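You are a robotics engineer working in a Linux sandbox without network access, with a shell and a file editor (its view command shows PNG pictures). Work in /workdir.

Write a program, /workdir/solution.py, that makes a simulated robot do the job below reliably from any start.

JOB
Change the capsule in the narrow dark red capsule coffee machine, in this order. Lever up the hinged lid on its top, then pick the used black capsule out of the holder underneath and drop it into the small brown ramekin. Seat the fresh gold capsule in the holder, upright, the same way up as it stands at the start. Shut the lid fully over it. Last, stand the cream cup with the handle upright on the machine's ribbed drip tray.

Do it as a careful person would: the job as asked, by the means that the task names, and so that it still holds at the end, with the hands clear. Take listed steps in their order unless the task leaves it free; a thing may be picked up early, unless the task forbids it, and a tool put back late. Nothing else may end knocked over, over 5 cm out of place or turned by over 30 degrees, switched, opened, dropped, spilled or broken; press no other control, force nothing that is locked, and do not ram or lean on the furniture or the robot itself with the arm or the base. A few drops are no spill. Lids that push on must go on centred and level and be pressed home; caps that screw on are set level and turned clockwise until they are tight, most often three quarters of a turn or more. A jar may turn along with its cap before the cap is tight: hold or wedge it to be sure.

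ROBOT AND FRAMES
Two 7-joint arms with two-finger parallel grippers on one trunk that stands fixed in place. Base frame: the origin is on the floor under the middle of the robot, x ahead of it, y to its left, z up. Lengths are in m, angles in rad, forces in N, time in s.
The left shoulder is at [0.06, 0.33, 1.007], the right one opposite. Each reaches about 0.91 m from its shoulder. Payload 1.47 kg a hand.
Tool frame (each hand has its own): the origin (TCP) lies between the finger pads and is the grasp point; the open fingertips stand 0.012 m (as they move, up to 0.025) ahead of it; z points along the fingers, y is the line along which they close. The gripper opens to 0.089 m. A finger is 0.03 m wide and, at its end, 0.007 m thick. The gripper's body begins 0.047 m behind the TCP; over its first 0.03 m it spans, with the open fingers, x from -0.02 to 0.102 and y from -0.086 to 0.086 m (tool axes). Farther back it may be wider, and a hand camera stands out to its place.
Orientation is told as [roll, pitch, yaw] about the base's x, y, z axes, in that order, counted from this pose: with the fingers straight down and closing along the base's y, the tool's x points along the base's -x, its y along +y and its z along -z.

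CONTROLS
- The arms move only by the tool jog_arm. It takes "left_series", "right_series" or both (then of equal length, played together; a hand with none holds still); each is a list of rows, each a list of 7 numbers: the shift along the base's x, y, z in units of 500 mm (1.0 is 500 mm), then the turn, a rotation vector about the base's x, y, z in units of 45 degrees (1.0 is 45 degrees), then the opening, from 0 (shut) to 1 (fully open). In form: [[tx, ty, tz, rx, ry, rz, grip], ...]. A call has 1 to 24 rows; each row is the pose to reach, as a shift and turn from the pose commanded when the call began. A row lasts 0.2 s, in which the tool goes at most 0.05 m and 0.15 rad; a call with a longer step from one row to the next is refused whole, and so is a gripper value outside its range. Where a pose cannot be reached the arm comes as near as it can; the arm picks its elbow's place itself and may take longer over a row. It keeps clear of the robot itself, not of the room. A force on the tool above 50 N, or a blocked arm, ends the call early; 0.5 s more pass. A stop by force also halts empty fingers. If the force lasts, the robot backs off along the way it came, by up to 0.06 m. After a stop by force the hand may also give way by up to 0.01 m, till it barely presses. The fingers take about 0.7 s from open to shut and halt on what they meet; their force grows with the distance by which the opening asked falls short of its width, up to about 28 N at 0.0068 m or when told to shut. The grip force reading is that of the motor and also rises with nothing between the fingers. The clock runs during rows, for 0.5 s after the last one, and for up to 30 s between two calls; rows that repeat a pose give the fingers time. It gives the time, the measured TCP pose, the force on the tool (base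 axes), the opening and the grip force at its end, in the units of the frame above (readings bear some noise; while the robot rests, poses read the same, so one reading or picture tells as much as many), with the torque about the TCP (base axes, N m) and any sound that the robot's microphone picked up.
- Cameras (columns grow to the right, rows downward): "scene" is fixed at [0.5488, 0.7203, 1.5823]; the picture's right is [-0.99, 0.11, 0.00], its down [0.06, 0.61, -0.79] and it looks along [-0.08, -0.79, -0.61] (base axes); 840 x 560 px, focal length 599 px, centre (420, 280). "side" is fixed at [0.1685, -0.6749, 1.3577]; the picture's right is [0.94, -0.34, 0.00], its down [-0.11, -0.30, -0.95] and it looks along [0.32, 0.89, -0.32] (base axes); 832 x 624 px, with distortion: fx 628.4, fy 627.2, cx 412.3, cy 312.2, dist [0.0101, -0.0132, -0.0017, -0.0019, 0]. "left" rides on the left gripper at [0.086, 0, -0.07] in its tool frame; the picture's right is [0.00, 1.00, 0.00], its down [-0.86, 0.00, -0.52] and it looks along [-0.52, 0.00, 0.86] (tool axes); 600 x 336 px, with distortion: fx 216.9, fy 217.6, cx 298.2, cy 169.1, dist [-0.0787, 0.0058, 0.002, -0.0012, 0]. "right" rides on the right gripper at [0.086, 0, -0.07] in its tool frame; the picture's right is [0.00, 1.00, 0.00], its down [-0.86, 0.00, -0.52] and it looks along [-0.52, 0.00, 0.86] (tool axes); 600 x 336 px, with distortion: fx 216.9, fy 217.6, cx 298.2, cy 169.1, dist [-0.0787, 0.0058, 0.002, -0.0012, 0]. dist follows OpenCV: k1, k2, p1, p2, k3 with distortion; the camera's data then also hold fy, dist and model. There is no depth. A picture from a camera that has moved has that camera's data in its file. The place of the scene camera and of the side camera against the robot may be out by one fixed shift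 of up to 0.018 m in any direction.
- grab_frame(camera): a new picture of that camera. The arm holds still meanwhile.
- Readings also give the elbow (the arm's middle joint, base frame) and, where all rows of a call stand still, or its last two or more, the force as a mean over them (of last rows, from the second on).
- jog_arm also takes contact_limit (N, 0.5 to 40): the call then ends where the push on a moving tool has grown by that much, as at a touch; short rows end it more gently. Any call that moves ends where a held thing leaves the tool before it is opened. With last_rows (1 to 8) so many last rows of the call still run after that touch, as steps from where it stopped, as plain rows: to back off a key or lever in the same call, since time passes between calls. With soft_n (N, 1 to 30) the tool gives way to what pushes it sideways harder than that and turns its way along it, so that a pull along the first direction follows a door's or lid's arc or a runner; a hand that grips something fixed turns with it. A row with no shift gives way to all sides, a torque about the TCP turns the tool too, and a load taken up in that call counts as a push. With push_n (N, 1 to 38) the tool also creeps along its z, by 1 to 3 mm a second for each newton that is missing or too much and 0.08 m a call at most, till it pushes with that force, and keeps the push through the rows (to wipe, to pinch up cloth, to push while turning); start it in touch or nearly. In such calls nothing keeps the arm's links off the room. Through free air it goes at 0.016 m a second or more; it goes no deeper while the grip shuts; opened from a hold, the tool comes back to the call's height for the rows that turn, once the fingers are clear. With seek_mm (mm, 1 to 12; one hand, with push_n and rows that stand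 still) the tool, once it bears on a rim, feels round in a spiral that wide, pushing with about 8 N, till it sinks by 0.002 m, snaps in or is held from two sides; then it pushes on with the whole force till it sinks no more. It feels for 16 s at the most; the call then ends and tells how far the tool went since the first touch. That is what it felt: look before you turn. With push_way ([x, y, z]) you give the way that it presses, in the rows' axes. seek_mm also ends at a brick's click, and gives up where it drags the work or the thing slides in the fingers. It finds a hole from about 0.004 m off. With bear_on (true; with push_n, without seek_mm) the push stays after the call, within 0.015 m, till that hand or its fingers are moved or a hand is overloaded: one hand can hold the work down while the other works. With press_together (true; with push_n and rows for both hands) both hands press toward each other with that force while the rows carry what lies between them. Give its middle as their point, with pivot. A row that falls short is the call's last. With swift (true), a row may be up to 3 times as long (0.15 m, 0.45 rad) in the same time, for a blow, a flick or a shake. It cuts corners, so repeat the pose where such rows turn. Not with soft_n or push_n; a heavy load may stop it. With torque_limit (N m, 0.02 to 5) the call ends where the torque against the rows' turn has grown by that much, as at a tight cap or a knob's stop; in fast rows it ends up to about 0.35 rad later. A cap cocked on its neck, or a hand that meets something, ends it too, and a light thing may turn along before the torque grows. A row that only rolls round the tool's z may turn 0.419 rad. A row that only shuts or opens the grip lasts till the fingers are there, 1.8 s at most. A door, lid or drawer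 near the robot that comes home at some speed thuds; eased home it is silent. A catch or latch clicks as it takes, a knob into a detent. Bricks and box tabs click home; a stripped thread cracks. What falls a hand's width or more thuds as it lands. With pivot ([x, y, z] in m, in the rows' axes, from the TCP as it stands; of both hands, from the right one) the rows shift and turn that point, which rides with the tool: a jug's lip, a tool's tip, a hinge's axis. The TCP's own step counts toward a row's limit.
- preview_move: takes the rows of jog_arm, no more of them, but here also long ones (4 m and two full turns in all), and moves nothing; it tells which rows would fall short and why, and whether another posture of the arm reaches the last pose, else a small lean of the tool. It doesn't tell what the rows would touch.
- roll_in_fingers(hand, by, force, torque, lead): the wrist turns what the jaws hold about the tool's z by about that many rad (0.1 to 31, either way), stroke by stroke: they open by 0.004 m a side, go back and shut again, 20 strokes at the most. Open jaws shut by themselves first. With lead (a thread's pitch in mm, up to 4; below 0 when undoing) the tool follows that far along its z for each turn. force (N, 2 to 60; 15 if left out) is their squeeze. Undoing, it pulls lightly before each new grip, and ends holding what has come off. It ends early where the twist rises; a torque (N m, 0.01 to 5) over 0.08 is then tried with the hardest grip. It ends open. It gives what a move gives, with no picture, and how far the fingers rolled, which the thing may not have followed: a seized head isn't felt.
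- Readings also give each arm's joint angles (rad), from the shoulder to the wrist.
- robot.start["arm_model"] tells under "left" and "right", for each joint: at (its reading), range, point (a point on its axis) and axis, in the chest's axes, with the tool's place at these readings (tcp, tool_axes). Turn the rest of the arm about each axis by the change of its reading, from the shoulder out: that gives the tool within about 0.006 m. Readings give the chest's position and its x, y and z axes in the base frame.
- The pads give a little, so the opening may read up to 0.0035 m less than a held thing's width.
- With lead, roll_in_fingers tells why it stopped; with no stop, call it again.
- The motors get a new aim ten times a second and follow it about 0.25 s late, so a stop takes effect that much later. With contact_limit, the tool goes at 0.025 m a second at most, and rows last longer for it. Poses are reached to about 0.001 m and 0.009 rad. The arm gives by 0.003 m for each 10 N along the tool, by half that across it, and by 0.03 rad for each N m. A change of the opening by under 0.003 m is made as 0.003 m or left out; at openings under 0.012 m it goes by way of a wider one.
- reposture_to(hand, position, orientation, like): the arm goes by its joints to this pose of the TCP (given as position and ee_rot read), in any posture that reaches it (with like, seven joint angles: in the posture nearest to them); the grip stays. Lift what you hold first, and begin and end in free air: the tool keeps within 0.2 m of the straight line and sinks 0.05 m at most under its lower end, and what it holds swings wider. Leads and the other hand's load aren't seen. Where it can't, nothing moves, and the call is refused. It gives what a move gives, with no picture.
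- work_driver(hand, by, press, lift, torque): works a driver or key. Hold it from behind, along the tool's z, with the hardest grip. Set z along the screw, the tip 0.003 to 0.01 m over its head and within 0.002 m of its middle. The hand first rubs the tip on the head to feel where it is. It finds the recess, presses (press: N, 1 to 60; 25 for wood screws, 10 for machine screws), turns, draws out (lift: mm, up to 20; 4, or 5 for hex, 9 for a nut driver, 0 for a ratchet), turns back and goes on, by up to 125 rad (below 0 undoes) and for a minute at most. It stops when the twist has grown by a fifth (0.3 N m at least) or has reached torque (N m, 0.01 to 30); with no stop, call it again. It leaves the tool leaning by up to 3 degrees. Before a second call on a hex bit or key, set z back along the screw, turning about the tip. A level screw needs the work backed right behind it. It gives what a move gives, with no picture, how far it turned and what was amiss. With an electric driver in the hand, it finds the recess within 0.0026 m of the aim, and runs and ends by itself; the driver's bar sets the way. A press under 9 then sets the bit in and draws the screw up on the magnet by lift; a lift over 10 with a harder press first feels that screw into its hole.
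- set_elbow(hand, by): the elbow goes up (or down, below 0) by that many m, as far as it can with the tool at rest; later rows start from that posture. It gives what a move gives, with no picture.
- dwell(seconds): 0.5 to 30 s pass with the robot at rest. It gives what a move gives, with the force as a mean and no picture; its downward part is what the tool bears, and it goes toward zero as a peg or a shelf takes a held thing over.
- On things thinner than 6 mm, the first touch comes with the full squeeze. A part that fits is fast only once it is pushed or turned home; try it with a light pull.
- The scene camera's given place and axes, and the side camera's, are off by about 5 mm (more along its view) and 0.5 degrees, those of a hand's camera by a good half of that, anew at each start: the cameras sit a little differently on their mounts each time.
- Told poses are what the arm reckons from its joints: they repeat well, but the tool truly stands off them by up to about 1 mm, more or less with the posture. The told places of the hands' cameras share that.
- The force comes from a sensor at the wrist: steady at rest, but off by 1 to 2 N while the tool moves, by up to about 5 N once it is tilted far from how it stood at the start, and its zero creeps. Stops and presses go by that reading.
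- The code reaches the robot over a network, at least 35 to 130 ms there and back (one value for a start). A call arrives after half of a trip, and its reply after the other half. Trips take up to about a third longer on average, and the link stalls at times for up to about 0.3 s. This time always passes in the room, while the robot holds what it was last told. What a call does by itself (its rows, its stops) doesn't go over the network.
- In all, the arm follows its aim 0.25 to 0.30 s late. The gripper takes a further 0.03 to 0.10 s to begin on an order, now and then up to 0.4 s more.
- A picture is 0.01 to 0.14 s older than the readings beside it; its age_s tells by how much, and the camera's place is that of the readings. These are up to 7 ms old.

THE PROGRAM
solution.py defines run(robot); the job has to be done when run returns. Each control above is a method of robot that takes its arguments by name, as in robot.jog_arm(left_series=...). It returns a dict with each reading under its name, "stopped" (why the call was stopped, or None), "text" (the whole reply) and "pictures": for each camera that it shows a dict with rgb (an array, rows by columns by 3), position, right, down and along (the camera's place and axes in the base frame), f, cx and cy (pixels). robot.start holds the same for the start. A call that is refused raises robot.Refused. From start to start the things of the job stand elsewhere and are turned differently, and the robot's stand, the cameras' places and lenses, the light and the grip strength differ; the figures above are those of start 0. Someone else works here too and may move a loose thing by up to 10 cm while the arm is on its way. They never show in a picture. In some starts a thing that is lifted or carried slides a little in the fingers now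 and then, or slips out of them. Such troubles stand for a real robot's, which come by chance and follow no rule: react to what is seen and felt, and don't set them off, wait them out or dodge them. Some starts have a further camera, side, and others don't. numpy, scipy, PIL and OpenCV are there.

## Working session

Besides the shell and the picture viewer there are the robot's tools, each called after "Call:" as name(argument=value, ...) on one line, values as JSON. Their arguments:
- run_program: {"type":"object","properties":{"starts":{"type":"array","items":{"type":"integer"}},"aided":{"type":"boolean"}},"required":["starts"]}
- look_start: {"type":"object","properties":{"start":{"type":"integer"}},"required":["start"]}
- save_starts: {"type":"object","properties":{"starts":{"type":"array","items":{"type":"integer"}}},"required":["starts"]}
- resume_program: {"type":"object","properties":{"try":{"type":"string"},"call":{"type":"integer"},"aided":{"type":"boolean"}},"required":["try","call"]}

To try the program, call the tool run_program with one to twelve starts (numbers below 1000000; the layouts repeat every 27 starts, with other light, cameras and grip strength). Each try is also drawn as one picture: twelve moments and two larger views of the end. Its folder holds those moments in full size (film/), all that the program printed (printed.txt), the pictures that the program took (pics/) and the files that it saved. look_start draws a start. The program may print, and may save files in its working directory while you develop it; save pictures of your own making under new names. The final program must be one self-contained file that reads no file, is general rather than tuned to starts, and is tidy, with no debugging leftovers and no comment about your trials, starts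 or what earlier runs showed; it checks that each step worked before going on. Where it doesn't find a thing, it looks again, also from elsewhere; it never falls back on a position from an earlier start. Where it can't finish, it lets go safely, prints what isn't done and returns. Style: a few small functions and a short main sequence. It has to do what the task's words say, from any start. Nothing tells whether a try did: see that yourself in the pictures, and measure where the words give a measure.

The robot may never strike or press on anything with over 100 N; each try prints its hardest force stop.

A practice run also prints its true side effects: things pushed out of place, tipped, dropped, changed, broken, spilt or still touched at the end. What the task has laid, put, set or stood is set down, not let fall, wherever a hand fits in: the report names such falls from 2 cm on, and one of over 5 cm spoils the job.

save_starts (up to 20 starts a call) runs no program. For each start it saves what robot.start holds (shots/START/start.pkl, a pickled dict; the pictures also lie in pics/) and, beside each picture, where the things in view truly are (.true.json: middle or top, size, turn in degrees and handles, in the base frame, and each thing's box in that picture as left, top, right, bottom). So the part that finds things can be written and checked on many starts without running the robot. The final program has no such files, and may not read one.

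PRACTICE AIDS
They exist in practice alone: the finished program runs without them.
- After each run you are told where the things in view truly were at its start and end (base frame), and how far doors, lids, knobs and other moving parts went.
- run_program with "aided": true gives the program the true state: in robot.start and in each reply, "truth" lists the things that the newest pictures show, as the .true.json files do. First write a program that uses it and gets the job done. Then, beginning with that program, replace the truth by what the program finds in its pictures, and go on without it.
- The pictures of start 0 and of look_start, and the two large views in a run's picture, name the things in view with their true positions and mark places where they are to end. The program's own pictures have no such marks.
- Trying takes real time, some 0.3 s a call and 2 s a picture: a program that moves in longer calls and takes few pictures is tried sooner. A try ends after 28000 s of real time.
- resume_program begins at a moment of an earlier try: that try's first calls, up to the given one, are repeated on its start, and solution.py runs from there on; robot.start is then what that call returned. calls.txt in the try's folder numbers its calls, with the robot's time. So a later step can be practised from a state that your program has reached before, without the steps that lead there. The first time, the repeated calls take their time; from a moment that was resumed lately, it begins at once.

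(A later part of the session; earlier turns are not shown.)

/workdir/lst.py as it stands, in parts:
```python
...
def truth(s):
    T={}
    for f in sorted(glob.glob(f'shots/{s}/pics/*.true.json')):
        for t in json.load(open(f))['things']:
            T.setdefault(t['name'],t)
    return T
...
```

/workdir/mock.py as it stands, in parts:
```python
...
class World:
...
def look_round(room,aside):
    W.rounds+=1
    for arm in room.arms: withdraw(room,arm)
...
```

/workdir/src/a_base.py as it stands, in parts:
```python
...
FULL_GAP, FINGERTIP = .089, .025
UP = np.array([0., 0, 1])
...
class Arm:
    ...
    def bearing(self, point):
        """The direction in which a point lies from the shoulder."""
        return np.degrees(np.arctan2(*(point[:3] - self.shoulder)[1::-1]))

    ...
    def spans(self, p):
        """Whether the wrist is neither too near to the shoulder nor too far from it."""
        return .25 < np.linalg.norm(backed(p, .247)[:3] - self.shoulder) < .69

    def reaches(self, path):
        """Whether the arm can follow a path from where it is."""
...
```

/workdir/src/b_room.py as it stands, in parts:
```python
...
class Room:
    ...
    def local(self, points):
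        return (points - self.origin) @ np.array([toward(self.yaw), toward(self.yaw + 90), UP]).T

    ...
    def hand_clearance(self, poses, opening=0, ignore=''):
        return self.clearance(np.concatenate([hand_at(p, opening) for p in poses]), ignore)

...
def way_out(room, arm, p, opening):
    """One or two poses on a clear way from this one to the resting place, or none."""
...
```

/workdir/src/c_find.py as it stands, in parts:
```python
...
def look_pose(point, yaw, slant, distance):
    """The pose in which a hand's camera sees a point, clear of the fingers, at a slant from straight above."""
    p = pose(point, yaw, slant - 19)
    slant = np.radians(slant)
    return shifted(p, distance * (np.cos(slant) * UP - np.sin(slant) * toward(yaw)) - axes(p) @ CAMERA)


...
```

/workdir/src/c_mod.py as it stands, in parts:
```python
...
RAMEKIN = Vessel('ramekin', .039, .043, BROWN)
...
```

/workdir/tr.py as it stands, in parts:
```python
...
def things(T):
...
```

```bash
cd /workdir && sed -n '14,31p' runs/021_start106/log.txt | cut -c1-190 | sed 's/F \[[^]]*\]//'; grep -h "pinch_bar" runs/021_start10[0-8]/log.txt | grep "jog . pinch" | awk 'NR%2==0' | sed 's/F \[[^]]*\]//' | cut -c1-130
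```

```text
12 16.8 jog r withdraw<find [ 0.5579 -0.2971  1.0591]  o 0 g 0.0889 q [ 0.3  0.  -0.3  1.7  0.3  1.4 -1.6]   
14 20.1 jog r withdraw<find [ 0.33   -0.28    1.2498]  o 1 g 0.0889 q [ 0.5 -0.5 -0.2  1.6 -0.1  2.  -2.6]   
17 23.8 jog l find<look_round [0.6059 0.0237 1.0324]  o 0 g 0.0889 q [ 0.7  0.6 -0.3  1.1  0.1  1.5 -3. ]   e dish[0.6,0.19,0.871]/0/180.0
18 pic 5 left find<look_round 
    LOC ramekin 1 err [ 0.6 -0. ] 0.43
20 26.2 jog l look_at_front<open_lid [0.5869 0.0379 1.1713]  o 0 g 0.0889 q [ 0.9  0.  -0.3  1.6 -0.4  1.  -2.4]   
21 pic 6 left look_at_front<open_lid 
    FIT front err [-3.5  1. ] 0.2 0.44
    LID 1 -0.0
22 28.2 jog l withdraw<open_lid [0.5819 0.0383 1.1697]  o 0 g 0.0889 q [ 0.9  0.  -0.3  1.6 -0.4  1.  -2.4]   
24 30.6 jog l withdraw<open_lid [0.3304 0.28   1.25  ]  o 0 g 0.0889 q [ 0.9 -0.5 -0.4  1.6 -0.2  2.  -2.4]   
26 35.6 jog r touch_tray<open_lid [ 0.6654 -0.0069  0.929 ]  o 0 g 0.0 q [ 2.8 -0.8 -2.1  1.6 -0.8  0.7 -2.6]   
27 38.3 jog r touch<touch_tray [ 0.6669 -0.008   0.9066]  o 1 g 0.0 q [ 2.8 -0.8 -2.1  1.7 -0.9  0.6 -2.6] STOP 10 (right hand): touch  
28 42.9 jog l pinch_bar<open_lid [0.4894 0.1493 1.145 ]  o 1 g 0.0318 q [ 0.5 -0.6 -0.1  2.5 -0.6  0.4 -1.2]   
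29 45.9 jog l pinch_bar<open_lid [0.6189 0.0613 1.0955]  o 0 g 0.0318 q [-1.7 -0.7  1.9  2.3 -0.1 -1.1 -0.9]   
30 48.0 jog l pinch_bar<open_lid [0.6502 0.0462 1.097 ]  o 1 g 0.0318 q [-1.8 -0.7  2.   2.2 -0.1 -1.1 -0.9]   
31 49.0 jog l fingers<pinch_bar [0.6502 0.0462 1.0969]  o 0 g 0.0161 q [-1.8 -0.7  2.   2.2 -0.1 -1.1 -0.9]   
32 50.0 jog l fingers<pinch_bar [0.6502 0.0462 1.0972]  o 1 g 0.0101 q [-1.8 -0.7  2.   2.2 -0.1 -1.1 -0.9]   
30 44.2 jog l pinch_bar<open_lid [0.5711 0.1097 1.0957]  o 1 g 0.0316 q [-0.3  0.2  0.8  2.5 -0.  -1.2 -1.7]   
133 196.6 jog l pinch_bar<shut_lid [0.5776 0.1636 1.2582]  o 0 g 0.0316 q [ 0.7 -0.2 -0.4  1.7  0.   0.9 -1.6]   
135 200.8 jog l pinch_bar<shut_lid [0.7045 0.0961 1.2101]  o 0 g 0.0316 q [ 0.7  0.1 -0.4  1.7  0.5  0.4 -1.8]   
30 42.4 jog l pinch_bar<open_lid [0.5707 0.1618 1.0953]  o 0 g 0.0319 q [ 0.2  0.1  0.   2.6 -0.3 -1.2 -1.5]   
134 189.4 jog l pinch_bar<shut_lid [0.578  0.2046 1.2591]  o 0 g 0.0316 q [ 0.5 -0.2 -0.3  1.7  0.1  1.  -1.8]   
136 193.6 jog l pinch_bar<shut_lid [0.705  0.1476 1.2109]  o 1 g 0.0316 q [ 0.6  0.1 -0.3  1.7  0.6  0.5 -2. ]   
30 46.2 jog l pinch_bar<open_lid [0.6209 0.109  1.0962]  o 1 g 0.0319 q [-0.3  0.3  0.7  2.4 -0.1 -1.1 -1.8]   
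130 199.6 jog l pinch_bar<shut_lid [0.6179 0.164  1.2598]  o 0 g 0.0323 q [ 0.6 -0.1 -0.3  1.6  0.2  1.  -1.8]   
132 203.9 jog l pinch_bar<shut_lid [0.7542 0.0957 1.2111]  o 0 g 0.0323 q [ 0.5  0.3 -0.3  1.4  0.6  0.5 -1.9]   
30 42.6 jog l pinch_bar<open_lid [0.6204 0.06   1.0958]  o 1 g 0.0323 q [-0.2  0.4  0.8  2.3  0.1 -1.1 -1.9]   
134 207.2 jog l pinch_bar<shut_lid [0.6175 0.1225 1.259 ]  o 1 g 0.0323 q [ 0.6 -0.  -0.3  1.5  0.1  1.  -1.7]   
136 211.3 jog l pinch_bar<shut_lid [0.7545 0.0442 1.2111]  o 0 g 0.0323 q [ 0.5  0.4 -0.2  1.3  0.5  0.5 -1.7]   
30 46.7 jog l pinch_bar<open_lid [0.6239 0.1606 1.0952]  o 1 g 0.032 q [ 0.1  0.3  0.1  2.4 -0.3 -1.2 -1.5]   
132 202.8 jog l pinch_bar<shut_lid [0.6211 0.2051 1.2583]  o 1 g 0.032 q [ 0.4 -0.1 -0.3  1.6  0.2  1.  -1.9]   
134 207.2 jog l pinch_bar<shut_lid [0.7582 0.1478 1.2112]  o 0 g 0.032 q [ 0.4  0.3 -0.2  1.4  0.7  0.6 -2. ]   
29 45.9 jog l pinch_bar<open_lid [0.6189 0.0613 1.0955]  o 0 g 0.0318 q [-1.7 -0.7  1.9  2.3 -0.1 -1.1 -0.9]   
65 112.5 jog l pinch_bar<open_lid [0.5698 0.1292 1.239 ]  o 0 g 0.0315 q [ 0.6 -0.3 -0.2  1.9 -0.1  0.8 -1.6]   ne lid62.9
67 116.6 jog l pinch_bar<open_lid [0.7143 0.0458 1.1975]  o 0 g 0.0315 q [ 0.6  0.2 -0.2  1.7  0.6  0.1 -1.9]   
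186 293.6 jog l pinch_bar<shut_lid [0.7276 0.062  1.2307]  o 0 g 0.0325 q [ 0.8  0.3 -0.6  1.4  0.6  0.5 -1.8]   
29 41.6 jog l pinch_bar<open_lid [0.4592 0.2157 1.1453]  o 0 g 0.0321 q [ 0.4 -0.8 -0.1  2.7 -0.4  0.4 -1.6]   
31 46.8 jog l pinch_bar<open_lid [0.6049 0.1444 1.0969]  o 0 g 0.0321 q [ 0.1  0.2  0.1  2.5 -0.2 -1.2 -1.5]   
133 200.7 jog l pinch_bar<shut_lid [0.681  0.1599 1.23  ]  o 1 g 0.0315 q [ 0.6 -0.  -0.4  1.7  0.6  0.5 -1.9]   
29 43.0 jog l pinch_bar<open_lid [0.4553 0.2155 1.1459]  o 1 g 0.032 q [ 0.5 -0.9 -0.2  2.6 -0.6  0.4 -1.4]   
31 48.1 jog l pinch_bar<open_lid [0.5996 0.1451 1.0975]  o 1 g 0.032 q [-0.   0.2  0.3  2.5 -0.2 -1.2 -1.6]   
129 193.3 jog l pinch_bar<shut_lid [0.6773 0.1619 1.2298]  o 0 g 0.032 q [ 0.5 -0.  -0.3  1.8  0.5  0.5 -1.9]   
```

```bash
cd /workdir && cat > /tmp/d3.py <<'EOF'
import sys; sys.argv=['x']; sys.path.insert(0,'/workdir')
from mock import *; import mock as m
W=m.W=World(23,np.random.default_rng(1),'used'); room=W.room; W.rounds=0; look_round(room,0); foot=room.ramekin+(.002,-.012,0); thing=RAMEKIN
for arm in room.arms:
  for slant, turn in product((5, 20, 35, 50, 65), (15, 45, 75, 105)):
    p = look_pose(foot + .75 * thing.height * UP, arm.bearing(foot) + arm.sign * turn, slant, thing.distance)
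    c=room.hand_clearance([p],FULL_GAP)
    if c>0.004: print(arm.side,slant,turn,round(c,3),len(way_out(room,arm,p,FULL_GAP)),arm.spans(p),arm.reaches([p]))
for s in range(27):
    o=things(truth(s)); room.origin=np.r_[o['machine'][:2],0]; room.yaw=o['machine'][2]; print(s,room.local(o['ramekin'])[:2].round(2),room.local(o['cup'])[:2].round(2),end=';')
EOF
python3 /tmp/d3.py
```

```text
left 65 15 0.008 1 True True
right 65 15 0.01 1 True True
0 [-0.21 -0.1 ] [-0.22 -0.31];1 [-0.24 -0.08] [-0.16 -0.21];2 [-0.25 -0.09] [-0.15 -0.42];3 [-0.1  -0.18] [-0.21 -0.31];4 [-0.22 -0.07] [-0.11 -0.46];5 [-0.2  -0.05] [-0.12 -0.48];6 [-0.21 -0.04] [-0.24 -0.36];7 [-0.12 -0.29] [-0.24 -0.43];8 [-0.16 -0.06] [-0.17 -0.37];9 [-0.25 -0.09] [-0.15 -0.53];10 [-0.09 -0.16] [-0.18 -0.45];11 [-0.22 -0.08] [-0.17 -0.44];12 [-0.1  -0.16] [-0.22 -0.15];13 [-0.18 -0.18] [-0.21 -0.47];14 [-0.19 -0.02] [-0.12 -0.48];15 [-0.24 -0.  ] [-0.16 -0.37];16 [-0.16 -0.16] [-0.25 -0.41];17 [-0.23 -0.04] [-0.19 -0.45];18 [-0.15 -0.12] [-0.18 -0.52];19 [-0.2  -0.17] [-0.21 -0.44];20 [-0.15 -0.17] [-0.17 -0.32];21 [-0.21 -0.07] [-0.19 -0.42];22 [-0.25 -0.24] [-0.25 -0.42];23 [ 0.02 -0.13] [-0.2  -0.27];24 [-0.17 -0.14] [-0.15 -0.46];25 [-0.16 -0.03] [-0.17 -0.29];26 [-0.15 -0.17] [-0.16 -0.36];
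```

```bash
cd /workdir && ls && wc -l src/*.py && cat mk.sh
```

```text
__pycache__
cap.py
data.py
devlib.py
e.py
ed.py
geo.py
kin.py
lg.sh
lst.py
mk.sh
mk2.sh
mock.py
mont.py
old
pics
pl.py
plan_test.py
runs
shots
show.py
solution.py
src
start0
t.py
t_a.py
t_b.py
t_c.py
t_g.py
t_h.py
t_i.py
t_k.py
t_l.py
t_lid.py
t_m.py
t_p.py
t_u.py
t_v.py
t_v2.py
t_w.py
t_x.py
t_y.py
tab.py
tr.py
v
  180 src/a_base.py
  116 src/b_room.py
   91 src/c_find.py
  175 src/c_mod.py
  128 src/c_view.py
  506 src/d_steps.py
   10 src/x_fault.py
    9 src/x_resume.py
   79 src/z_dev.py
 1294 total
cd /workdir/src; ALL="a_base.py b_room.py c_view.py c_mod.py c_find.py d_steps.py"
case $1 in dev) cat $ALL z_dev.py $2;; final) cat $ALL;; esac > ../solution.py; cd ..; python3 -m py_compile solution.py
```

```bash
cd /workdir && cat src/a_base.py src/b_room.py
```

```text
"""Changes the capsule in the coffee machine and stands the cup on its drip tray.

Lengths are in m and angles in degrees. The machine's frame has its origin under the middle of
the capsule holder, u toward the wall and v to the left; heights count from the floor.
A pose is a vector: the TCP's x, y, z, then the angles that `axes` takes.
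"""
from contextlib import suppress
from functools import cache
from itertools import chain, islice, product

import cv2
import numpy as np
from scipy.optimize import least_squares
from scipy.spatial.distance import cdist
from scipy.spatial.transform import Rotation

COUNTER, TRAY, HOLDER_FLOOR, HOLDER_TOP = .86, .88, 1.065, 1.08
HINGE, BAR = np.array([.043, 0, 1.092]), np.array([-.113, 0, .006])
LID_OPEN = 80
RAMEKIN_RADIUS, RAMEKIN_HEIGHT = .041, .042
DISH_RADIUS, DISH_HEIGHT, DISH_FLOOR = .07, .021, .004
CUP_RADIUS, CUP_HEIGHT, HANDLE_REACH = .0475, .077, .085
FULL_GAP, FINGERTIP = .089, .025
UP = np.array([0., 0, 1])


class Stuck(Exception):
    """A step cannot be done."""


# ---------------------------------------------------------------- poses and arms

def toward(yaw):
    return np.array([np.cos(np.radians(yaw)), np.sin(np.radians(yaw)), 0])


def wrap(angle):
    return (angle + 180) % 360 - 180


def apart(one, other):
    """The level distance between two places; infinite if either is unknown."""
    return np.inf if one is None or other is None else np.linalg.norm(one[:2] - other[:2])


def pose(point, yaw, tilt, roll=0, lean=0, slew=0):
    return np.r_[point, yaw, tilt, roll, lean, slew]


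def axes(p):
    """Tool axes: fingers tilted toward yaw, leant sideways, rolled, and slewed about the closing line."""
    yaw, tilt, roll, lean, slew = p[3:]
    return (Rotation.from_euler('ZXY', [yaw, lean, 180 - tilt], degrees=True)
            * Rotation.from_euler('ZY', [roll, slew], degrees=True)).as_matrix()


def shifted(p, by):
    return np.r_[p[:3] + by, p[3:]]


def backed(p, by):
    return shifted(p, -by * axes(p)[:, 2])


def between(path, step, turn):
    """The poses along a path after its first, at most step and turn apart."""
    poses = []
    for a, b in zip(path, path[1:]):
        change = b - a
        count = int(max(np.linalg.norm(change[:3]) / step, np.abs(change[3:]).sum() / turn)) + 1
        poses += [a + change * (k + 1) / count for k in range(count)]
    return poses


class Arm:
    def __init__(self, robot, side):
        self.robot, self.side, self.sign = robot, side, 1 if side == 'left' else -1
        self.shoulder = np.array([.06, .33 * self.sign, 1.007])
        self.rest = pose([.33, .28 * self.sign, 1.25], 15 * self.sign, 0)
        self.rest_joints = [.55 + .18 * self.sign, -.5, -.2 - .1 * self.sign, 1.64, -.1, 2., -2.55]
        self.read(robot.start)
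        self.pose, self.aim = self.measured_pose([self.rest]), self.axes
        self.opening, self.clicked = FULL_GAP, False
        self.load = None  # the middle of what the hand carries, in tool axes
        self.open_pictures, self.mount = [robot.start['pictures'][side]['rgb']], np.zeros(3)

    def read(self, reply):
        self.place = np.array(reply[self.side + '_position'])
        self.axes = Rotation.from_euler('xyz', reply[self.side + '_ee_rot']).as_matrix() * [-1, 1, -1]
        self.gap = reply[self.side + '_finger_gap']
        self.force = np.array(reply[self.side + '_ft_force'])
        self.joints = np.array(reply[self.side + '_joint angles'])

    def measured_pose(self, planned):
        """Where the tool is, told in angles near to those of the nearest planned pose."""
        def misfit(angles):
            return Rotation.from_matrix(axes(np.r_[0, 0, 0, angles]) @ self.axes.T).as_rotvec(degrees=True)

        angles = min((p[3:] for p in planned), key=lambda a: np.linalg.norm(misfit(a)))
        if np.linalg.norm(misfit(angles)) > 1:
            angles = least_squares(lambda a: np.r_[misfit(a), .02 * (a - angles)], angles).x
        return np.r_[self.place, angles]

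    def bearing(self, point):
        """The direction in which a point lies from the shoulder."""
        return np.degrees(np.arctan2(*(point[:3] - self.shoulder)[1::-1]))

    def wound(self, yaw, point):
        """A yaw, told within the full turn that the wrist can make at a point."""
        limit = self.bearing(point) - 15 * self.sign
        return limit + (yaw - limit) % (360 * self.sign)

    def row(self, p):
        turn = Rotation.from_matrix(axes(p) @ self.aim.T).as_rotvec(degrees=True)
        return np.r_[(p[:3] - self.pose[:3]) / .5, turn / 45, self.opening / FULL_GAP].tolist()

    def spans(self, p):
        """Whether the wrist is neither too near to the shoulder nor too far from it."""
        return .25 < np.linalg.norm(backed(p, .247)[:3] - self.shoulder) < .69

    def reaches(self, path):
        """Whether the arm can follow a path from where it is."""
        if not all(map(self.spans, path)):
            return False
        path = path if len(path) < 12 else [*path[:2], *path[2:-1:len(path) // 8], path[-1]]
        rows = np.array([self.row(p) for p in between([self.pose, *path], .3, 45)])
        for before, turn in zip(rows[:, 3:6], rows[1:, 3:6]):
            long_way = turn * (1 - 8 / max(np.linalg.norm(turn), 1e-6))
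            turn[:] = min(turn, long_way, key=lambda way: np.linalg.norm(way - before))
        preview = self.robot.preview_move(**{self.side + '_series': rows[-24:].tolist()})
        return f'{self.side} hand would fall short' not in preview

    def move(self, *path, step=.04, loaded=False, **options):
        """Follows a path in rows of at most this step; returns why it ended early, or None."""
        poses = between([self.pose, *path], step, min(7.5, step * 400))
        while poses:
            part, poses = poses[:20], poses[20:]
            reply = self.robot.jog_arm(**{self.side + '_series': [self.row(p) for p in part]}, **options)
            self.read(reply)
            self.clicked |= 'click' in reply['text']
            self.pose, self.aim = part[-1], axes(part[-1])
            if reply['stopped'] or not loaded and np.linalg.norm(self.place - self.pose[:3]) > .005:
                self.pose = self.measured_pose(part)
                self.aim = self.axes
                return reply['stopped'] or 'fell short'
        return None

    def go(self, *path, **options):
        """Follows a path through free air."""
        trouble = self.move(*path, **options)
        if trouble == 'fell short':
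            trouble = self.move(path[-1], **options)
        if trouble:
            raise Stuck(f'the {self.side} arm was stopped on its way ({trouble})')

    def unwind(self):
        """Goes to the resting place by the joints, which undoes a twisted posture."""
        for rise in (0, .05, -.05, .1, -.1):
            goal = shifted(self.rest, rise * UP)
            with suppress(self.robot.Refused):
                self.read(self.robot.reposture_to(hand=self.side, position=goal[:3].tolist(), like=self.rest_joints,
                                                  orientation=[0, 0, float(np.radians(goal[3]))]))
                self.pose, self.aim = goal, axes(goal)
                return

    def touch(self, target, force=2.5):
        """Creeps toward a pose, and tries once more if stopped far from it; tells whether the hand met something."""
        stopped = self.move(target, step=.003, contact_limit=force)
        if stopped and np.linalg.norm(self.place - target[:3]) > .017:
            stopped = self.move(target, step=.003, contact_limit=force)
        if self.load is not None and self.gap < .003:
            raise Stuck('the load has slipped from the fingers')
        return stopped is not None

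    def fingers(self, opening):
        self.opening = opening
        self.move(self.pose, loaded=True)
        return self.gap


# ---------------------------------------------------------------- the room and the way through it

def box_points(x0, x1, y, z0, z1):
    return product(*(np.linspace(a, b, int((b - a) / .03) + 2) for a, b in ((x0, x1), (-y, y), (z0, z1))))


@cache
def hand_points(opening):
    """In tool axes: knuckles, body, motor box, camera, wrist and, if an opening is given, the fingers."""
    boxes = [(-.018, .018, .048 + .43 * opening, -.07, -.03), (-.033, .033, .045, -.17, -.08),
             (-.057, -.035, .02, -.13, -.09), (.076, .106, .022, -.1, -.073), (-.04, .04, .04, -.29, -.17)]
    fingers = product(np.linspace(-.015, .015, 6), np.outer((1, -1), (opening / 2, opening / 2 + .007)).flat,
                      (-.015, 0, FINGERTIP - 1.6 * opening ** 2))
    return np.array([*chain(*(box_points(*box) for box in boxes)), *(fingers if opening else ())])


def hand_at(p, opening=0):
    return p[:3] + hand_points(opening) @ axes(p).T


# In the machine's frame: counter, tray, body, head, spout, the lid shut and open, and the strips
# along the wall on both sides, where other appliances stand.
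FIXED = np.array([
    [(-.32, -2, 0), (.4, 2, COUNTER)], [(-.071, -.06, 0), (.05, .06, TRAY)], [(.04, -.06, 0), (.3, .06, 1.09)],
    [(-.044, -.048, 1.025), (.05, .048, 1.11)], [(-.014, -.014, 1.01), (.014, .014, 1.03)],
    [(-.074, -.035, 1.09), (0, .035, 1.105)], [(.015, -.045, 1.09), (.075, .045, 1.215)],
    [(-.055, -2, 0), (.4, -.215, 1.2)], [(-.02, .19, 0), (.4, 2, 1.3)]])


class Room:
    """The two arms and where the things were last seen."""

    def __init__(self, robot):
        self.robot = robot
        self.arms = Arm(robot, 'left'), Arm(robot, 'right')
        self.origin = self.yaw = self.views = None
        self.ramekin = self.dish = self.cup = self.handle = None
        self.lid, self.failed_grasps = 0, []

    def at(self, u, v, z):
        return self.origin + u * toward(self.yaw) + v * toward(self.yaw + 90) + z * UP

    def local(self, points):
        return (points - self.origin) @ np.array([toward(self.yaw), toward(self.yaw + 90), UP]).T

    def arms_by_distance(self, point):
        return sorted(self.arms, key=lambda arm: apart(arm.shoulder, point))

    def clearance(self, points, ignore=''):
        """The least distance from the points to the furniture, the ramekin, the cup and the rim of the dish."""
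        local = self.local(points)[:, None]
        least = np.linalg.norm(local - np.clip(local, FIXED[:, 0], FIXED[:, 1]), axis=2).min()
        handle = None if self.cup is None else self.cup + .065 * toward(self.handle)
        for name, foot, radius, height in (
                ('ramekin', self.ramekin, RAMEKIN_RADIUS, RAMEKIN_HEIGHT), ('dish', self.dish, DISH_RADIUS, DISH_HEIGHT),
                ('cup', self.cup, CUP_RADIUS, CUP_HEIGHT), ('cup', handle, .02, CUP_HEIGHT)):
            if foot is not None and name not in ignore:
                beside = np.linalg.norm((points - foot)[:, :2], axis=1) - radius
                above = points[:, 2] - foot[2] - height
                least = min(least, np.hypot(beside if name == 'dish' else beside.clip(0), above.clip(0)).min())
        return least

    def hand_clearance(self, poses, opening=0, ignore=''):
        return self.clearance(np.concatenate([hand_at(p, opening) for p in poses]), ignore)

    def hand_clear(self, *poses, margin=.008, **options):
        return all(self.hand_clearance([p], **options) > margin for p in poses)

    def way_clear(self, *path, **options):
        return self.hand_clear(*between(path, .03, 15), **options)


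def first_reached(arm, paths):
    """The first of the paths that the arm can follow from where it is, or None."""
    return next((path for path in paths if arm.reaches(path)), None)


def way_out(room, arm, p, opening):
    """One or two poses on a clear way from this one to the resting place, or none."""
    u, v, z = room.local(p[:3])
    gates = [np.r_[room.at(min(u, front), v, max(z, height)), p[3:]]
             for front, height in ((-.15, 1.06), (-.15, 1.), (u, 1.06), (-.2, 1.06), (-.15, z), (-.25, 1.))]
    upright = np.r_[room.at(-.24, np.clip(v, -.1, .1), max(z, 1.1)), p[3], 0, p[5:]]
    ways = ([gate, *turning] for turning, gate in product(([], [upright]), gates))
    return next((way for way in ways if room.way_clear(p, *way, arm.rest, opening=opening)), [])


def withdraw(room, arm):
    """Brings a hand that is free of the work to its resting place."""
    if np.linalg.norm(arm.pose[:3] - arm.rest[:3]) < .01:
        return
    if room.origin is not None:
        arm.move(*way_out(room, arm, arm.pose, arm.opening) or [backed(arm.pose, .08)])
    if arm.reaches([arm.rest]):
        arm.move(arm.rest)
    else:
        arm.move(np.r_[arm.rest[:2] + .3 * (arm.pose[:2] - arm.rest[:2]), max(arm.pose[2], 1.15), arm.pose[3:]])
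    if np.abs(arm.joints - arm.rest_joints).max() > .8 or np.linalg.norm(arm.place - arm.rest[:3]) > .01:
        arm.unwind()


def make_room(room, arm):
    withdraw(room, room.arms[arm.side == 'left'])


def approach(room, arm, goal, opening=FULL_GAP):
    """Takes an empty hand to a pose, by way of its resting place if it cannot go there directly."""
    make_room(room, arm)
    if not (room.way_clear(arm.pose, goal, opening=max(opening, arm.opening)) and arm.reaches([goal])):
        withdraw(room, arm)
    arm.opening = opening
    if not room.way_clear(arm.pose, goal, opening=opening):
        arm.go(*way_out(room, arm, goal, opening)[::-1])
    arm.go(goal)
```

```bash
cd /workdir && cat src/c_view.py src/c_mod.py src/c_find.py
```

```text
# ---------------------------------------------------------------- pictures

class View:
    """A picture, as colours (log red/green, log blue/green, log green) and edges, with its camera."""

    def __init__(self, picture, mount=(0, 0, 0)):
        self.axes = np.array([picture['right'], picture['down'], picture['along']])
        self.place = picture['position'] + mount @ self.axes
        self.focus = np.array([picture['f'], picture.get('fy', picture['f'])])
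        self.centre = np.array([picture['cx'], picture['cy']])
        self.lens = picture.get('dist', np.zeros(5))
        light = cv2.GaussianBlur(np.log(picture['rgb'].astype(np.float32) + 8), (0, 0), .8)
        red, green, blue = cv2.split(light)
        self.colours, self.paleness, self.masks = np.dstack([red - green, blue - green, green]), blue - red, {}
        dx, dy = (cv2.Sobel(light, -1, *order, scale=1 / 8) for order in ((1, 0), (0, 1)))
        self.edges = np.dstack([(dx * dx).sum(2), (dx * dy).sum(2), (dy * dy).sum(2)])

    def pixels(self, points):
        seen = (points - self.place) @ self.axes.T
        depth = np.maximum(seen[..., 2], .01)
        x, y = (np.clip(seen[..., k] / depth, -2, 2) for k in (0, 1))
        k1, k2, p1, p2, _ = self.lens
        square = x * x + y * y
        scale = 1 + square * (k1 + k2 * square) + 2 * (p1 * y + p2 * x)
        pixels = np.stack([x * scale + p2 * square, y * scale + p1 * square], -1) * self.focus + self.centre
        return pixels.astype(np.float32)

    def sample(self, layer, points):
        """A layer's values at rows of points; zero outside the picture."""
        return cv2.remap(layer, self.pixels(points), None, cv2.INTER_LINEAR)

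    def share(self, colour, points):
        """For each row of points, the share of them that has the colour."""
        if colour not in self.masks:
            depths = [np.minimum(self.colours - low, high - self.colours).min(2)
                      for low, high in np.float32(colour).reshape(-1, 3, 2).transpose(0, 2, 1)]
            self.masks[colour] = np.clip(np.max(depths, 0) / .1 + .5, 0, 1)
        return self.sample(self.masks[colour], points).mean(-1)

    def edge(self, lines):
        """For each row of strokes, how clearly edges run along them."""
        ends = self.pixels(lines)
        x, y = np.moveaxis(ends[..., 1, :] - ends[..., 0, :], -1, 0)
        xx, xy, yy = np.moveaxis(cv2.remap(self.edges, ends.mean(-2), None, cv2.INTER_LINEAR), -1, 0)
        along = np.clip((xx * x * x + 2 * xy * x * y + yy * y * y) / (x * x + y * y + 1e-9), 0, xx + yy)
        return ((xx + yy - along) ** .25 - along ** .25).mean(-1)

    def outline(self, body, place):
        """The strokes round a convex body as it shows at a place, and points just within and beyond them."""
        points = placed(body, place)[0]
        hull = cv2.convexHull(self.pixels(points), returnPoints=False).ravel()
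        lines = strokes(points[np.r_[hull, hull[0]]], length=.002)
        middles = lines.mean(1)
        outward = np.cross(lines[:, 1] - lines[:, 0], middles - self.place)
        outward *= .0025 / np.linalg.norm(outward, axis=1, keepdims=True)
        return lines, middles - outward, middles + outward

    def facing(self, points, middles):
        """Level points, laid round each of the middles square to the line of sight."""
        right = np.cross(self.axes[1], middles - self.place)
        plane = np.stack([right, np.cross(middles - self.place, right)], 1)
        return middles[:, None] + points[:, :2] @ (plane / np.linalg.norm(plane, axis=2, keepdims=True))

    def beside(self, points, body, margin=0):
        """Which of the points show beside a convex body, by a margin in pixels."""
        hull = cv2.convexHull(self.pixels(body))
        return np.array([cv2.pointPolygonTest(hull, pixel, True) < -margin for pixel in self.pixels(points).tolist()])


def strokes(*lines, length=.005):
    """Cuts lines, each given by its corners, into short strokes of two points."""
    pieces = []
    for line in lines:
        for a, b in zip(line, line[1:]):
            cuts = np.linspace(a, b, int(np.linalg.norm(np.subtract(b, a)) / length) + 2)
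            pieces += zip(cuts, cuts[1:])
    return np.array(pieces)


def mirrored(*lines):
    return [np.multiply(line, [1, side, 1]) for line in lines for side in (1, -1)]


def ring(radius, height, count=24):
    return np.array([radius * toward(angle) + height * UP for angle in np.linspace(0, 360, count + 1)])


def turned(*profile):
    return np.concatenate([ring(radius, height)[1:] for radius, height in profile])


def placed(points, places):
    """A model's points for each of one or more places (x, y, z, yaw)."""
    places = np.atleast_2d(places)
    turns = Rotation.from_euler('z', places[:, 3:], degrees=True).as_matrix()
    moved = points.reshape(-1, 3) @ turns.transpose(0, 2, 1) + places[:, None, :3]
    return moved.reshape(len(places), *points.shape)


def best(score, guess, spans, steps, rounds=3):
    """Searches ever finer grids round a guess; returns the numbers with the highest score, and that score."""
    for _ in range(rounds):
        counts = np.round(np.divide(spans, steps))
        grid = guess + np.array(list(product(*(np.arange(-n, n + 1) for n in counts)))) * steps
        scores = np.concatenate([score(part) for part in np.array_split(grid, len(grid) // 500 + 1)])
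        guess, spans, steps = grid[scores.argmax()], np.minimum(spans, steps), np.divide(steps, 2)
    return guess, scores.max()


# The camera's place and the outline of the open fingers, in tool axes.
CAMERA = np.array([.086, 0, -.07])
FINGERS = strokes(*mirrored(
    [(-.0158, .0444, -.018), (-.0148, .0444, .008)], [(-.011, .0444, .0112), (.011, .0444, .0112)],
    [(.015, .0455, .0088), (.015, .0495, .0095)], [(.015, .051, .005), (.015, .054, -.018)]), length=.002)


def hand_view(arm):
    """A picture from a hand's camera; where the open fingers appear in it tells how it sits on its mount."""
    picture = arm.robot.grab_frame(camera=arm.side)['pictures'][arm.side]
    if arm.gap > FULL_GAP - .001:
        arm.open_pictures.append(picture['rgb'])
        view = View({**picture, 'rgb': np.mean(arm.open_pictures, 0)})
        fingers = arm.place + FINGERS @ arm.axes.T
        arm.mount, _ = best(lambda mounts: view.edge(fingers - (mounts @ view.axes)[:, None, None]),
                            0, (.007, .007, .01), (.001, .001, .001))
    return View(picture, arm.mount)


# ---------------------------------------------------------------- what the things look like

# Bounds of colours, as a View has them; a sum of colours means either.
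CRIMSON = (.45, 2), (.03, 1), (2, 5)
BROWN = (.4, .85), (-1.1, -.4), (2.8, 4.75)
CREAM = (-.14, .1), (-.2, .08), (4.2, 6)
GOLD = (.12, .55), (-1.6, -.52), (2.5, 6)
BLACK = (-.25, .25), (-.3, .3), (0, 3.6)
SLATE = (-.3, 0), (.06, .35), (0, 4.3)

# In the machine's frame: points within its red parts, and its edges.
RED_PARTS = np.array([*product((.06, .11, .16), (-.045, .045), (.9, .96, 1.02, 1.07)),
                      *product((-.035, 0, .03), (-.04, 0, .04), (1.035, 1.055))])
FRONT_EDGES = mirrored([(-.034, 0, 1.08), (-.034, .036, 1.08)], [(-.034, 0, 1.066), (-.034, .036, 1.066)],
                       [(-.039, .0475, 1.034), (-.039, .0475, 1.058)], [(-.042, 0, 1.0275), (-.042, .04, 1.0275)])
MACHINE_EDGES = strokes(*FRONT_EDGES, *mirrored(
    [(-.076, 0, .86), (-.076, .06, .86)], [(-.07, .063, .868), (.045, .063, .868)],
    [(-.071, 0, .88), (-.071, .055, .88)], [(.05, 0, .88), (.05, .055, .88)],
    [(.052, .06, .9), (.052, .06, 1.)]), length=.01)
HOLDER_EDGES = strokes(*FRONT_EDGES, *mirrored(
    [(-.022, 0, 1.08), (-.022, .022, 1.08), (.022, .022, 1.08)],
    [(-.034, .0392, 1.08), (.034, .0392, 1.08), (.034, .015, 1.08)]))

# From the hinge of the shut lid: the middle line of its bar, its other edges, and points within it.
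BAR_LINE = strokes([BAR - (0, .02, 0), BAR + (0, .02, 0)], length=.003)
LID_EDGES = strokes(*mirrored(*([(-.087, v, .006), (-.103, v, .006)] for v in (.0248, .0338)),
                              [(-.04, .041, -.011), (-.075, .041, -.011)], [(-.08, 0, .012), (-.08, .03, .012)]))
LID_BODY = np.array(list(product((-.045, -.06, -.075), (-.035, .035), (0,))))

# From their feet: the cup, its handle, and a capsule's flange and cone; a lying one has its flange toward x.
CUP_BODY = turned((.022, 0), (.036, .018), (.0445, .04), (.049, .076))
CUP_HANDLE = np.concatenate([turned((.0024, -.0038), (.0045, 0), (.0024, .0038))[::2] + (reach, 0, z) for reach, z in (
    (.045, .057), (.062, .06), (.074, .052), (.076, .043), (.065, .031), (.04, .024))])
STANDING = turned((.018, 0), (.018, .0015)), turned((.0148, .001), (.012, .0225), (.006, .026), (.001, .027))
INVERTED = [.027 * UP - part for part in STANDING]
LYING = [Rotation.from_euler('y', -107.6, degrees=True).apply(part) + (.01, 0, .018) for part in STANDING]


class Vessel:
    """Shows as an edge along its rim, with none just beyond, and as its colour within."""
    level, distance = .24, .22

    def __init__(self, name, radius, height, colour):
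        self.name, self.height, self.colour = name, height, colour
        self.rim, self.beyond = (strokes(ring(r, height, 32), length=.02) for r in (radius, radius + .01))
        self.within = np.r_[ring(.8 * radius, height, 10), ring(.45 * radius, .6 * height, 5)]

    def score(self, view, places):
        edges = view.edge(placed(self.rim, places)) - .5 * view.edge(placed(self.beyond, places))
        return edges + .2 * view.share(self.colour, placed(self.within, places)) - .1


class Capsule:
    """Shows as a spot of its colour that runs on in no direction."""
    level, distance, height = .4, .18, .014
    within, around = turned((.004, 0), (.009, 0), (.013, 0))[::3], ring(.033, 0)[1:]
    core = turned((.006, height), (.006, .02))

    def __init__(self, name, colour):
        self.name, self.colour = name, colour

    def score(self, view, places):
        within, around = (view.facing(points, places[:, :3] + self.height * UP) for points in (self.within, self.around))
        around = view.share(self.colour, around.reshape(-1, 2, 3)).reshape(len(places), -1)
        return view.share(self.colour, within) - .7 * around.max(1) - .5 * around.mean(1)

    def shows(self, view, foot):
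        return view.share(self.colour, foot + self.core[None])[0] > .4

    def fit(self, views, body, place):
        """Shifts the body from a place till its outline fits; returns the place and how well it fits."""
        outlines = [capsule_outline(view, body, place) for view in views]

        def score(shifts):
            return sum(2 * view.edge(placed(lines, shifts)) + view.share(self.colour, placed(within, shifts))
                       - view.share(self.colour, placed(beyond, shifts))
                       for view, (lines, within, beyond) in zip(views, outlines))

        shift, fit = best(score, 0, (.012, .012, 0, 0), (.002, .002, 1, 1))
        return place + shift, fit

    def attitude(self, views, near):
        """How the capsule rests: the body that fits best, its foot, and the direction of its flange."""
        guesses = [(STANDING, 0), (INVERTED, 0), *product([LYING], range(0, 360, 10))]
        body, place, _ = max(((body, *self.fit(views, body, np.r_[near, yaw])) for body, yaw in guesses),
                             key=lambda result: result[2])
        return body, place[:3], place[3]


RAMEKIN = Vessel('ramekin', .039, .043, BROWN)
DISH = Vessel('dish', .069, .021, CREAM)
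CUP = Vessel('cup', .048, .078, CREAM)
USED, FRESH = Capsule('used capsule', BLACK + SLATE), Capsule('fresh capsule', GOLD)


def capsule_outline(view, body, place):
    """The outlines of the flange and the cone, each where it shows beside the other."""
    outlines = []
    for part, other in (body, body[::-1]):
        lines, within, beyond = view.outline(part, place)
        seen = view.beside(lines.mean(1), placed(other, place)[0])
        outlines.append((lines[seen], within[seen], beyond[seen]))
    return [np.concatenate(pair) for pair in zip(*outlines)]


def handle_direction(view, foot):
    """The direction in which a pale stub stands out from the cup."""
    def score(yaw):
        lines, within, beyond = view.outline(CUP_HANDLE, np.r_[foot, yaw])
        seen = view.beside(within, foot + CUP_BODY, 3)
        paler = np.subtract(*view.sample(view.paleness, np.array([within, beyond])))
        signs = np.minimum(view.edge(lines[:, None]), .2) + 2 * paler.clip(-.08, .08) - .06
        return signs[seen].sum() / np.sqrt(seen.sum() + 5)

    return max(range(0, 360, 3), key=score)


def lid_angle(room, view):
    def score(angle):
        turn = Rotation.from_euler('y', angle, degrees=True).as_matrix()
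        bar = BAR_LINE @ turn.T
        lines = HINGE + np.r_[LID_EDGES @ turn.T, bar + .0047 * UP, bar - .0047 * UP]
        place = np.r_[room.origin, room.yaw]
        return view.edge(placed(lines, place))[0] + .1 * view.share(BLACK, placed(HINGE + LID_BODY @ turn.T, place))[0]

    return max(range(LID_OPEN + 1), key=score)


def machine_from_afar(views):
    """The machine's place (x, y, 0, yaw), by its colour and then by its edges."""
    def redness(places):
        return np.mean([view.share(CRIMSON, placed(RED_PARTS, places)) for view in views], 0)

    def score(places):
        return np.mean([view.edge(placed(MACHINE_EDGES, places)) for view in views[:2]], 0) + .3 * redness(places)

    guesses = [best(redness, (.6, 0, 0, yaw), (.3, .7, 0, 0), (.02, .02, 1, 1), 1)[0] for yaw in range(-72, 73, 24)]
    place, fit = max((best(score, guess, (.06, .06, 0, 12), (.005, .005, 1, 4), 2) for guess in guesses),
                     key=lambda result: result[1])
    if fit < .25:
        raise Stuck('the machine is not to be seen')
    return place


def fit_machine(room, view, edges):
    """Corrects the machine's place by these of its edges."""
    place, fit = best(lambda places: view.edge(placed(edges, places)), np.r_[room.origin, room.yaw],
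                      (.02, .02, 0, 6), (.002, .002, 1, 1.5))
    if fit < .25:
        raise Stuck('the machine does not show where it was')
    room.origin, room.yaw = place[:3], place[3]


def shows_at(thing, view, foot, span=.004):
    """Whether a thing shows within this span of the place where it should be."""
    _, score = best(lambda places: thing.score(view, places), np.r_[foot, 0], (span, span, 0, 0), (.002, .002, 1, 1), 1)
    return score > .8 * thing.level


def locate(room, thing, views, near=None, misses=()):
    """The foot of a thing on the counter or the tray, near a place if one is given; None if it does not show."""
    def places(grid):
        u, v = grid.T[..., None]
        return np.c_[room.at(u, v, np.where((abs(u + .01) < .06) & (abs(v) < .06), TRAY, COUNTER)), 0 * u]

    def scores(grid):
        feet = places(grid)
        allowed = (abs(grid[:, 0] + .12) < .19) & np.all([np.linalg.norm(feet[:, :3] - miss, axis=1) > .04 for miss in misses], 0)
        return np.linalg.norm([thing.score(view, feet).clip(0) for view in views], 3, axis=0) * allowed

    middle, spans = ((-.12, -.1), (.19, .58)) if near is None else (room.local(near)[:2], (.13, .13))
    spot, score = best(scores, middle, spans, (.004, .004))
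    return places(spot[None])[0, :3] if score > thing.level else None


# ---------------------------------------------------------------- looking for things

def survey(room, aside=0):
    """Views the counter from both hands and the scene camera; empty hands are held high for it."""
    for arm in room.arms:
        if arm.load is None:
            withdraw(room, arm)
    for arm in room.arms:
        if arm.load is None and (aside or arm.opening < FULL_GAP):
            arm.opening = FULL_GAP
            arm.go(shifted(arm.rest, (0, aside, 0)))
    room.views = [*map(hand_view, room.arms), View(room.robot.grab_frame(camera='scene')['pictures']['scene'])]
    return room.views


def look_pose(point, yaw, slant, distance):
    """The pose in which a hand's camera sees a point, clear of the fingers, at a slant from straight above."""
    p = pose(point, yaw, slant - 19)
    slant = np.radians(slant)
    return shifted(p, distance * (np.cos(slant) * UP - np.sin(slant) * toward(yaw)) - axes(p) @ CAMERA)


def close_views(room, thing, foot, slants=(5, 20, 35, 50, 65)):
    """Views of a thing from close by."""
    for arm in room.arms_by_distance(foot):
        make_room(room, arm)
        for slant, turn in product(slants, (15, 45, 75, 105)):
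            p = look_pose(foot + .75 * thing.height * UP, arm.bearing(foot) + arm.sign * turn, slant, thing.distance)
            if room.hand_clear(p, margin=.015, opening=FULL_GAP) and way_out(room, arm, p, FULL_GAP) and arm.reaches([p]):
                approach(room, arm, p)
                yield hand_view(arm)


def find(room, thing, guess=None):
    """Makes sure of a thing from close by, trying the likeliest places in turn; returns that view and its foot."""
    misses = [room.ramekin] if isinstance(thing, Capsule) else []
    for _ in range(5):
        guess = locate(room, thing, room.views, misses=misses) if guess is None else guess
        if guess is None:
            break
        foot = None
        for view in islice(close_views(room, thing, guess), 2):
            foot = locate(room, thing, [view], guess, misses)
            if foot is not None:
                break
        if apart(foot, guess) < .04:
            return view, foot
        misses.append(guess)
        guess = foot
    raise Stuck(f'the {thing.name} is not to be seen')


def examine(room, capsule):
    """How a capsule rests on the counter, as seen from above and at a slant."""
    view, foot = find(room, capsule)
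    if apart(foot, room.dish) < 2 * DISH_RADIUS:
        dish = locate(room, DISH, [view], room.dish)
        room.dish = room.dish if dish is None else dish
        foot[2] += DISH_FLOOR * (apart(foot, room.dish) < DISH_RADIUS)
    return capsule.attitude([view, *islice(close_views(room, capsule, foot, (30, 42, 55, 68)), 1)], foot)


def find_cup(room, guess):
    view, foot = find(room, CUP, guess)
    room.cup, room.handle = foot, handle_direction(view, foot)


def look_round(room, aside):
    """Surveys the counter and takes a closer look at what is not where it was."""
    views = survey(room, aside)
    place = machine_from_afar(views)
    if apart(place, room.origin) > .015 or abs(place[3] - room.yaw) > 5:
        room.origin, room.yaw = place[:3], place[3]
    room.dish, cup, ramekin = (locate(room, thing, views) for thing in (DISH, CUP, RAMEKIN))
    if apart(cup, room.cup) > .03:
        find_cup(room, room.cup if cup is None else cup)
    if apart(ramekin, room.ramekin) > .03:
        _, room.ramekin = find(room, RAMEKIN, room.ramekin if ramekin is None else ramekin)


def look_at_front(room):
    """Measures the machine's place and the lid's angle from straight in front; returns that view."""
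    arm = room.arms_by_distance(room.origin)[0]
    approach(room, arm, pose(room.at(-.15, 0, 1.17), room.yaw, 35))
    view = hand_view(arm)
    fit_machine(room, view, MACHINE_EDGES)
    angle = lid_angle(room, view)
    room.lid = 0 if angle < 8 else LID_OPEN if angle > 62 else angle
    return view
```

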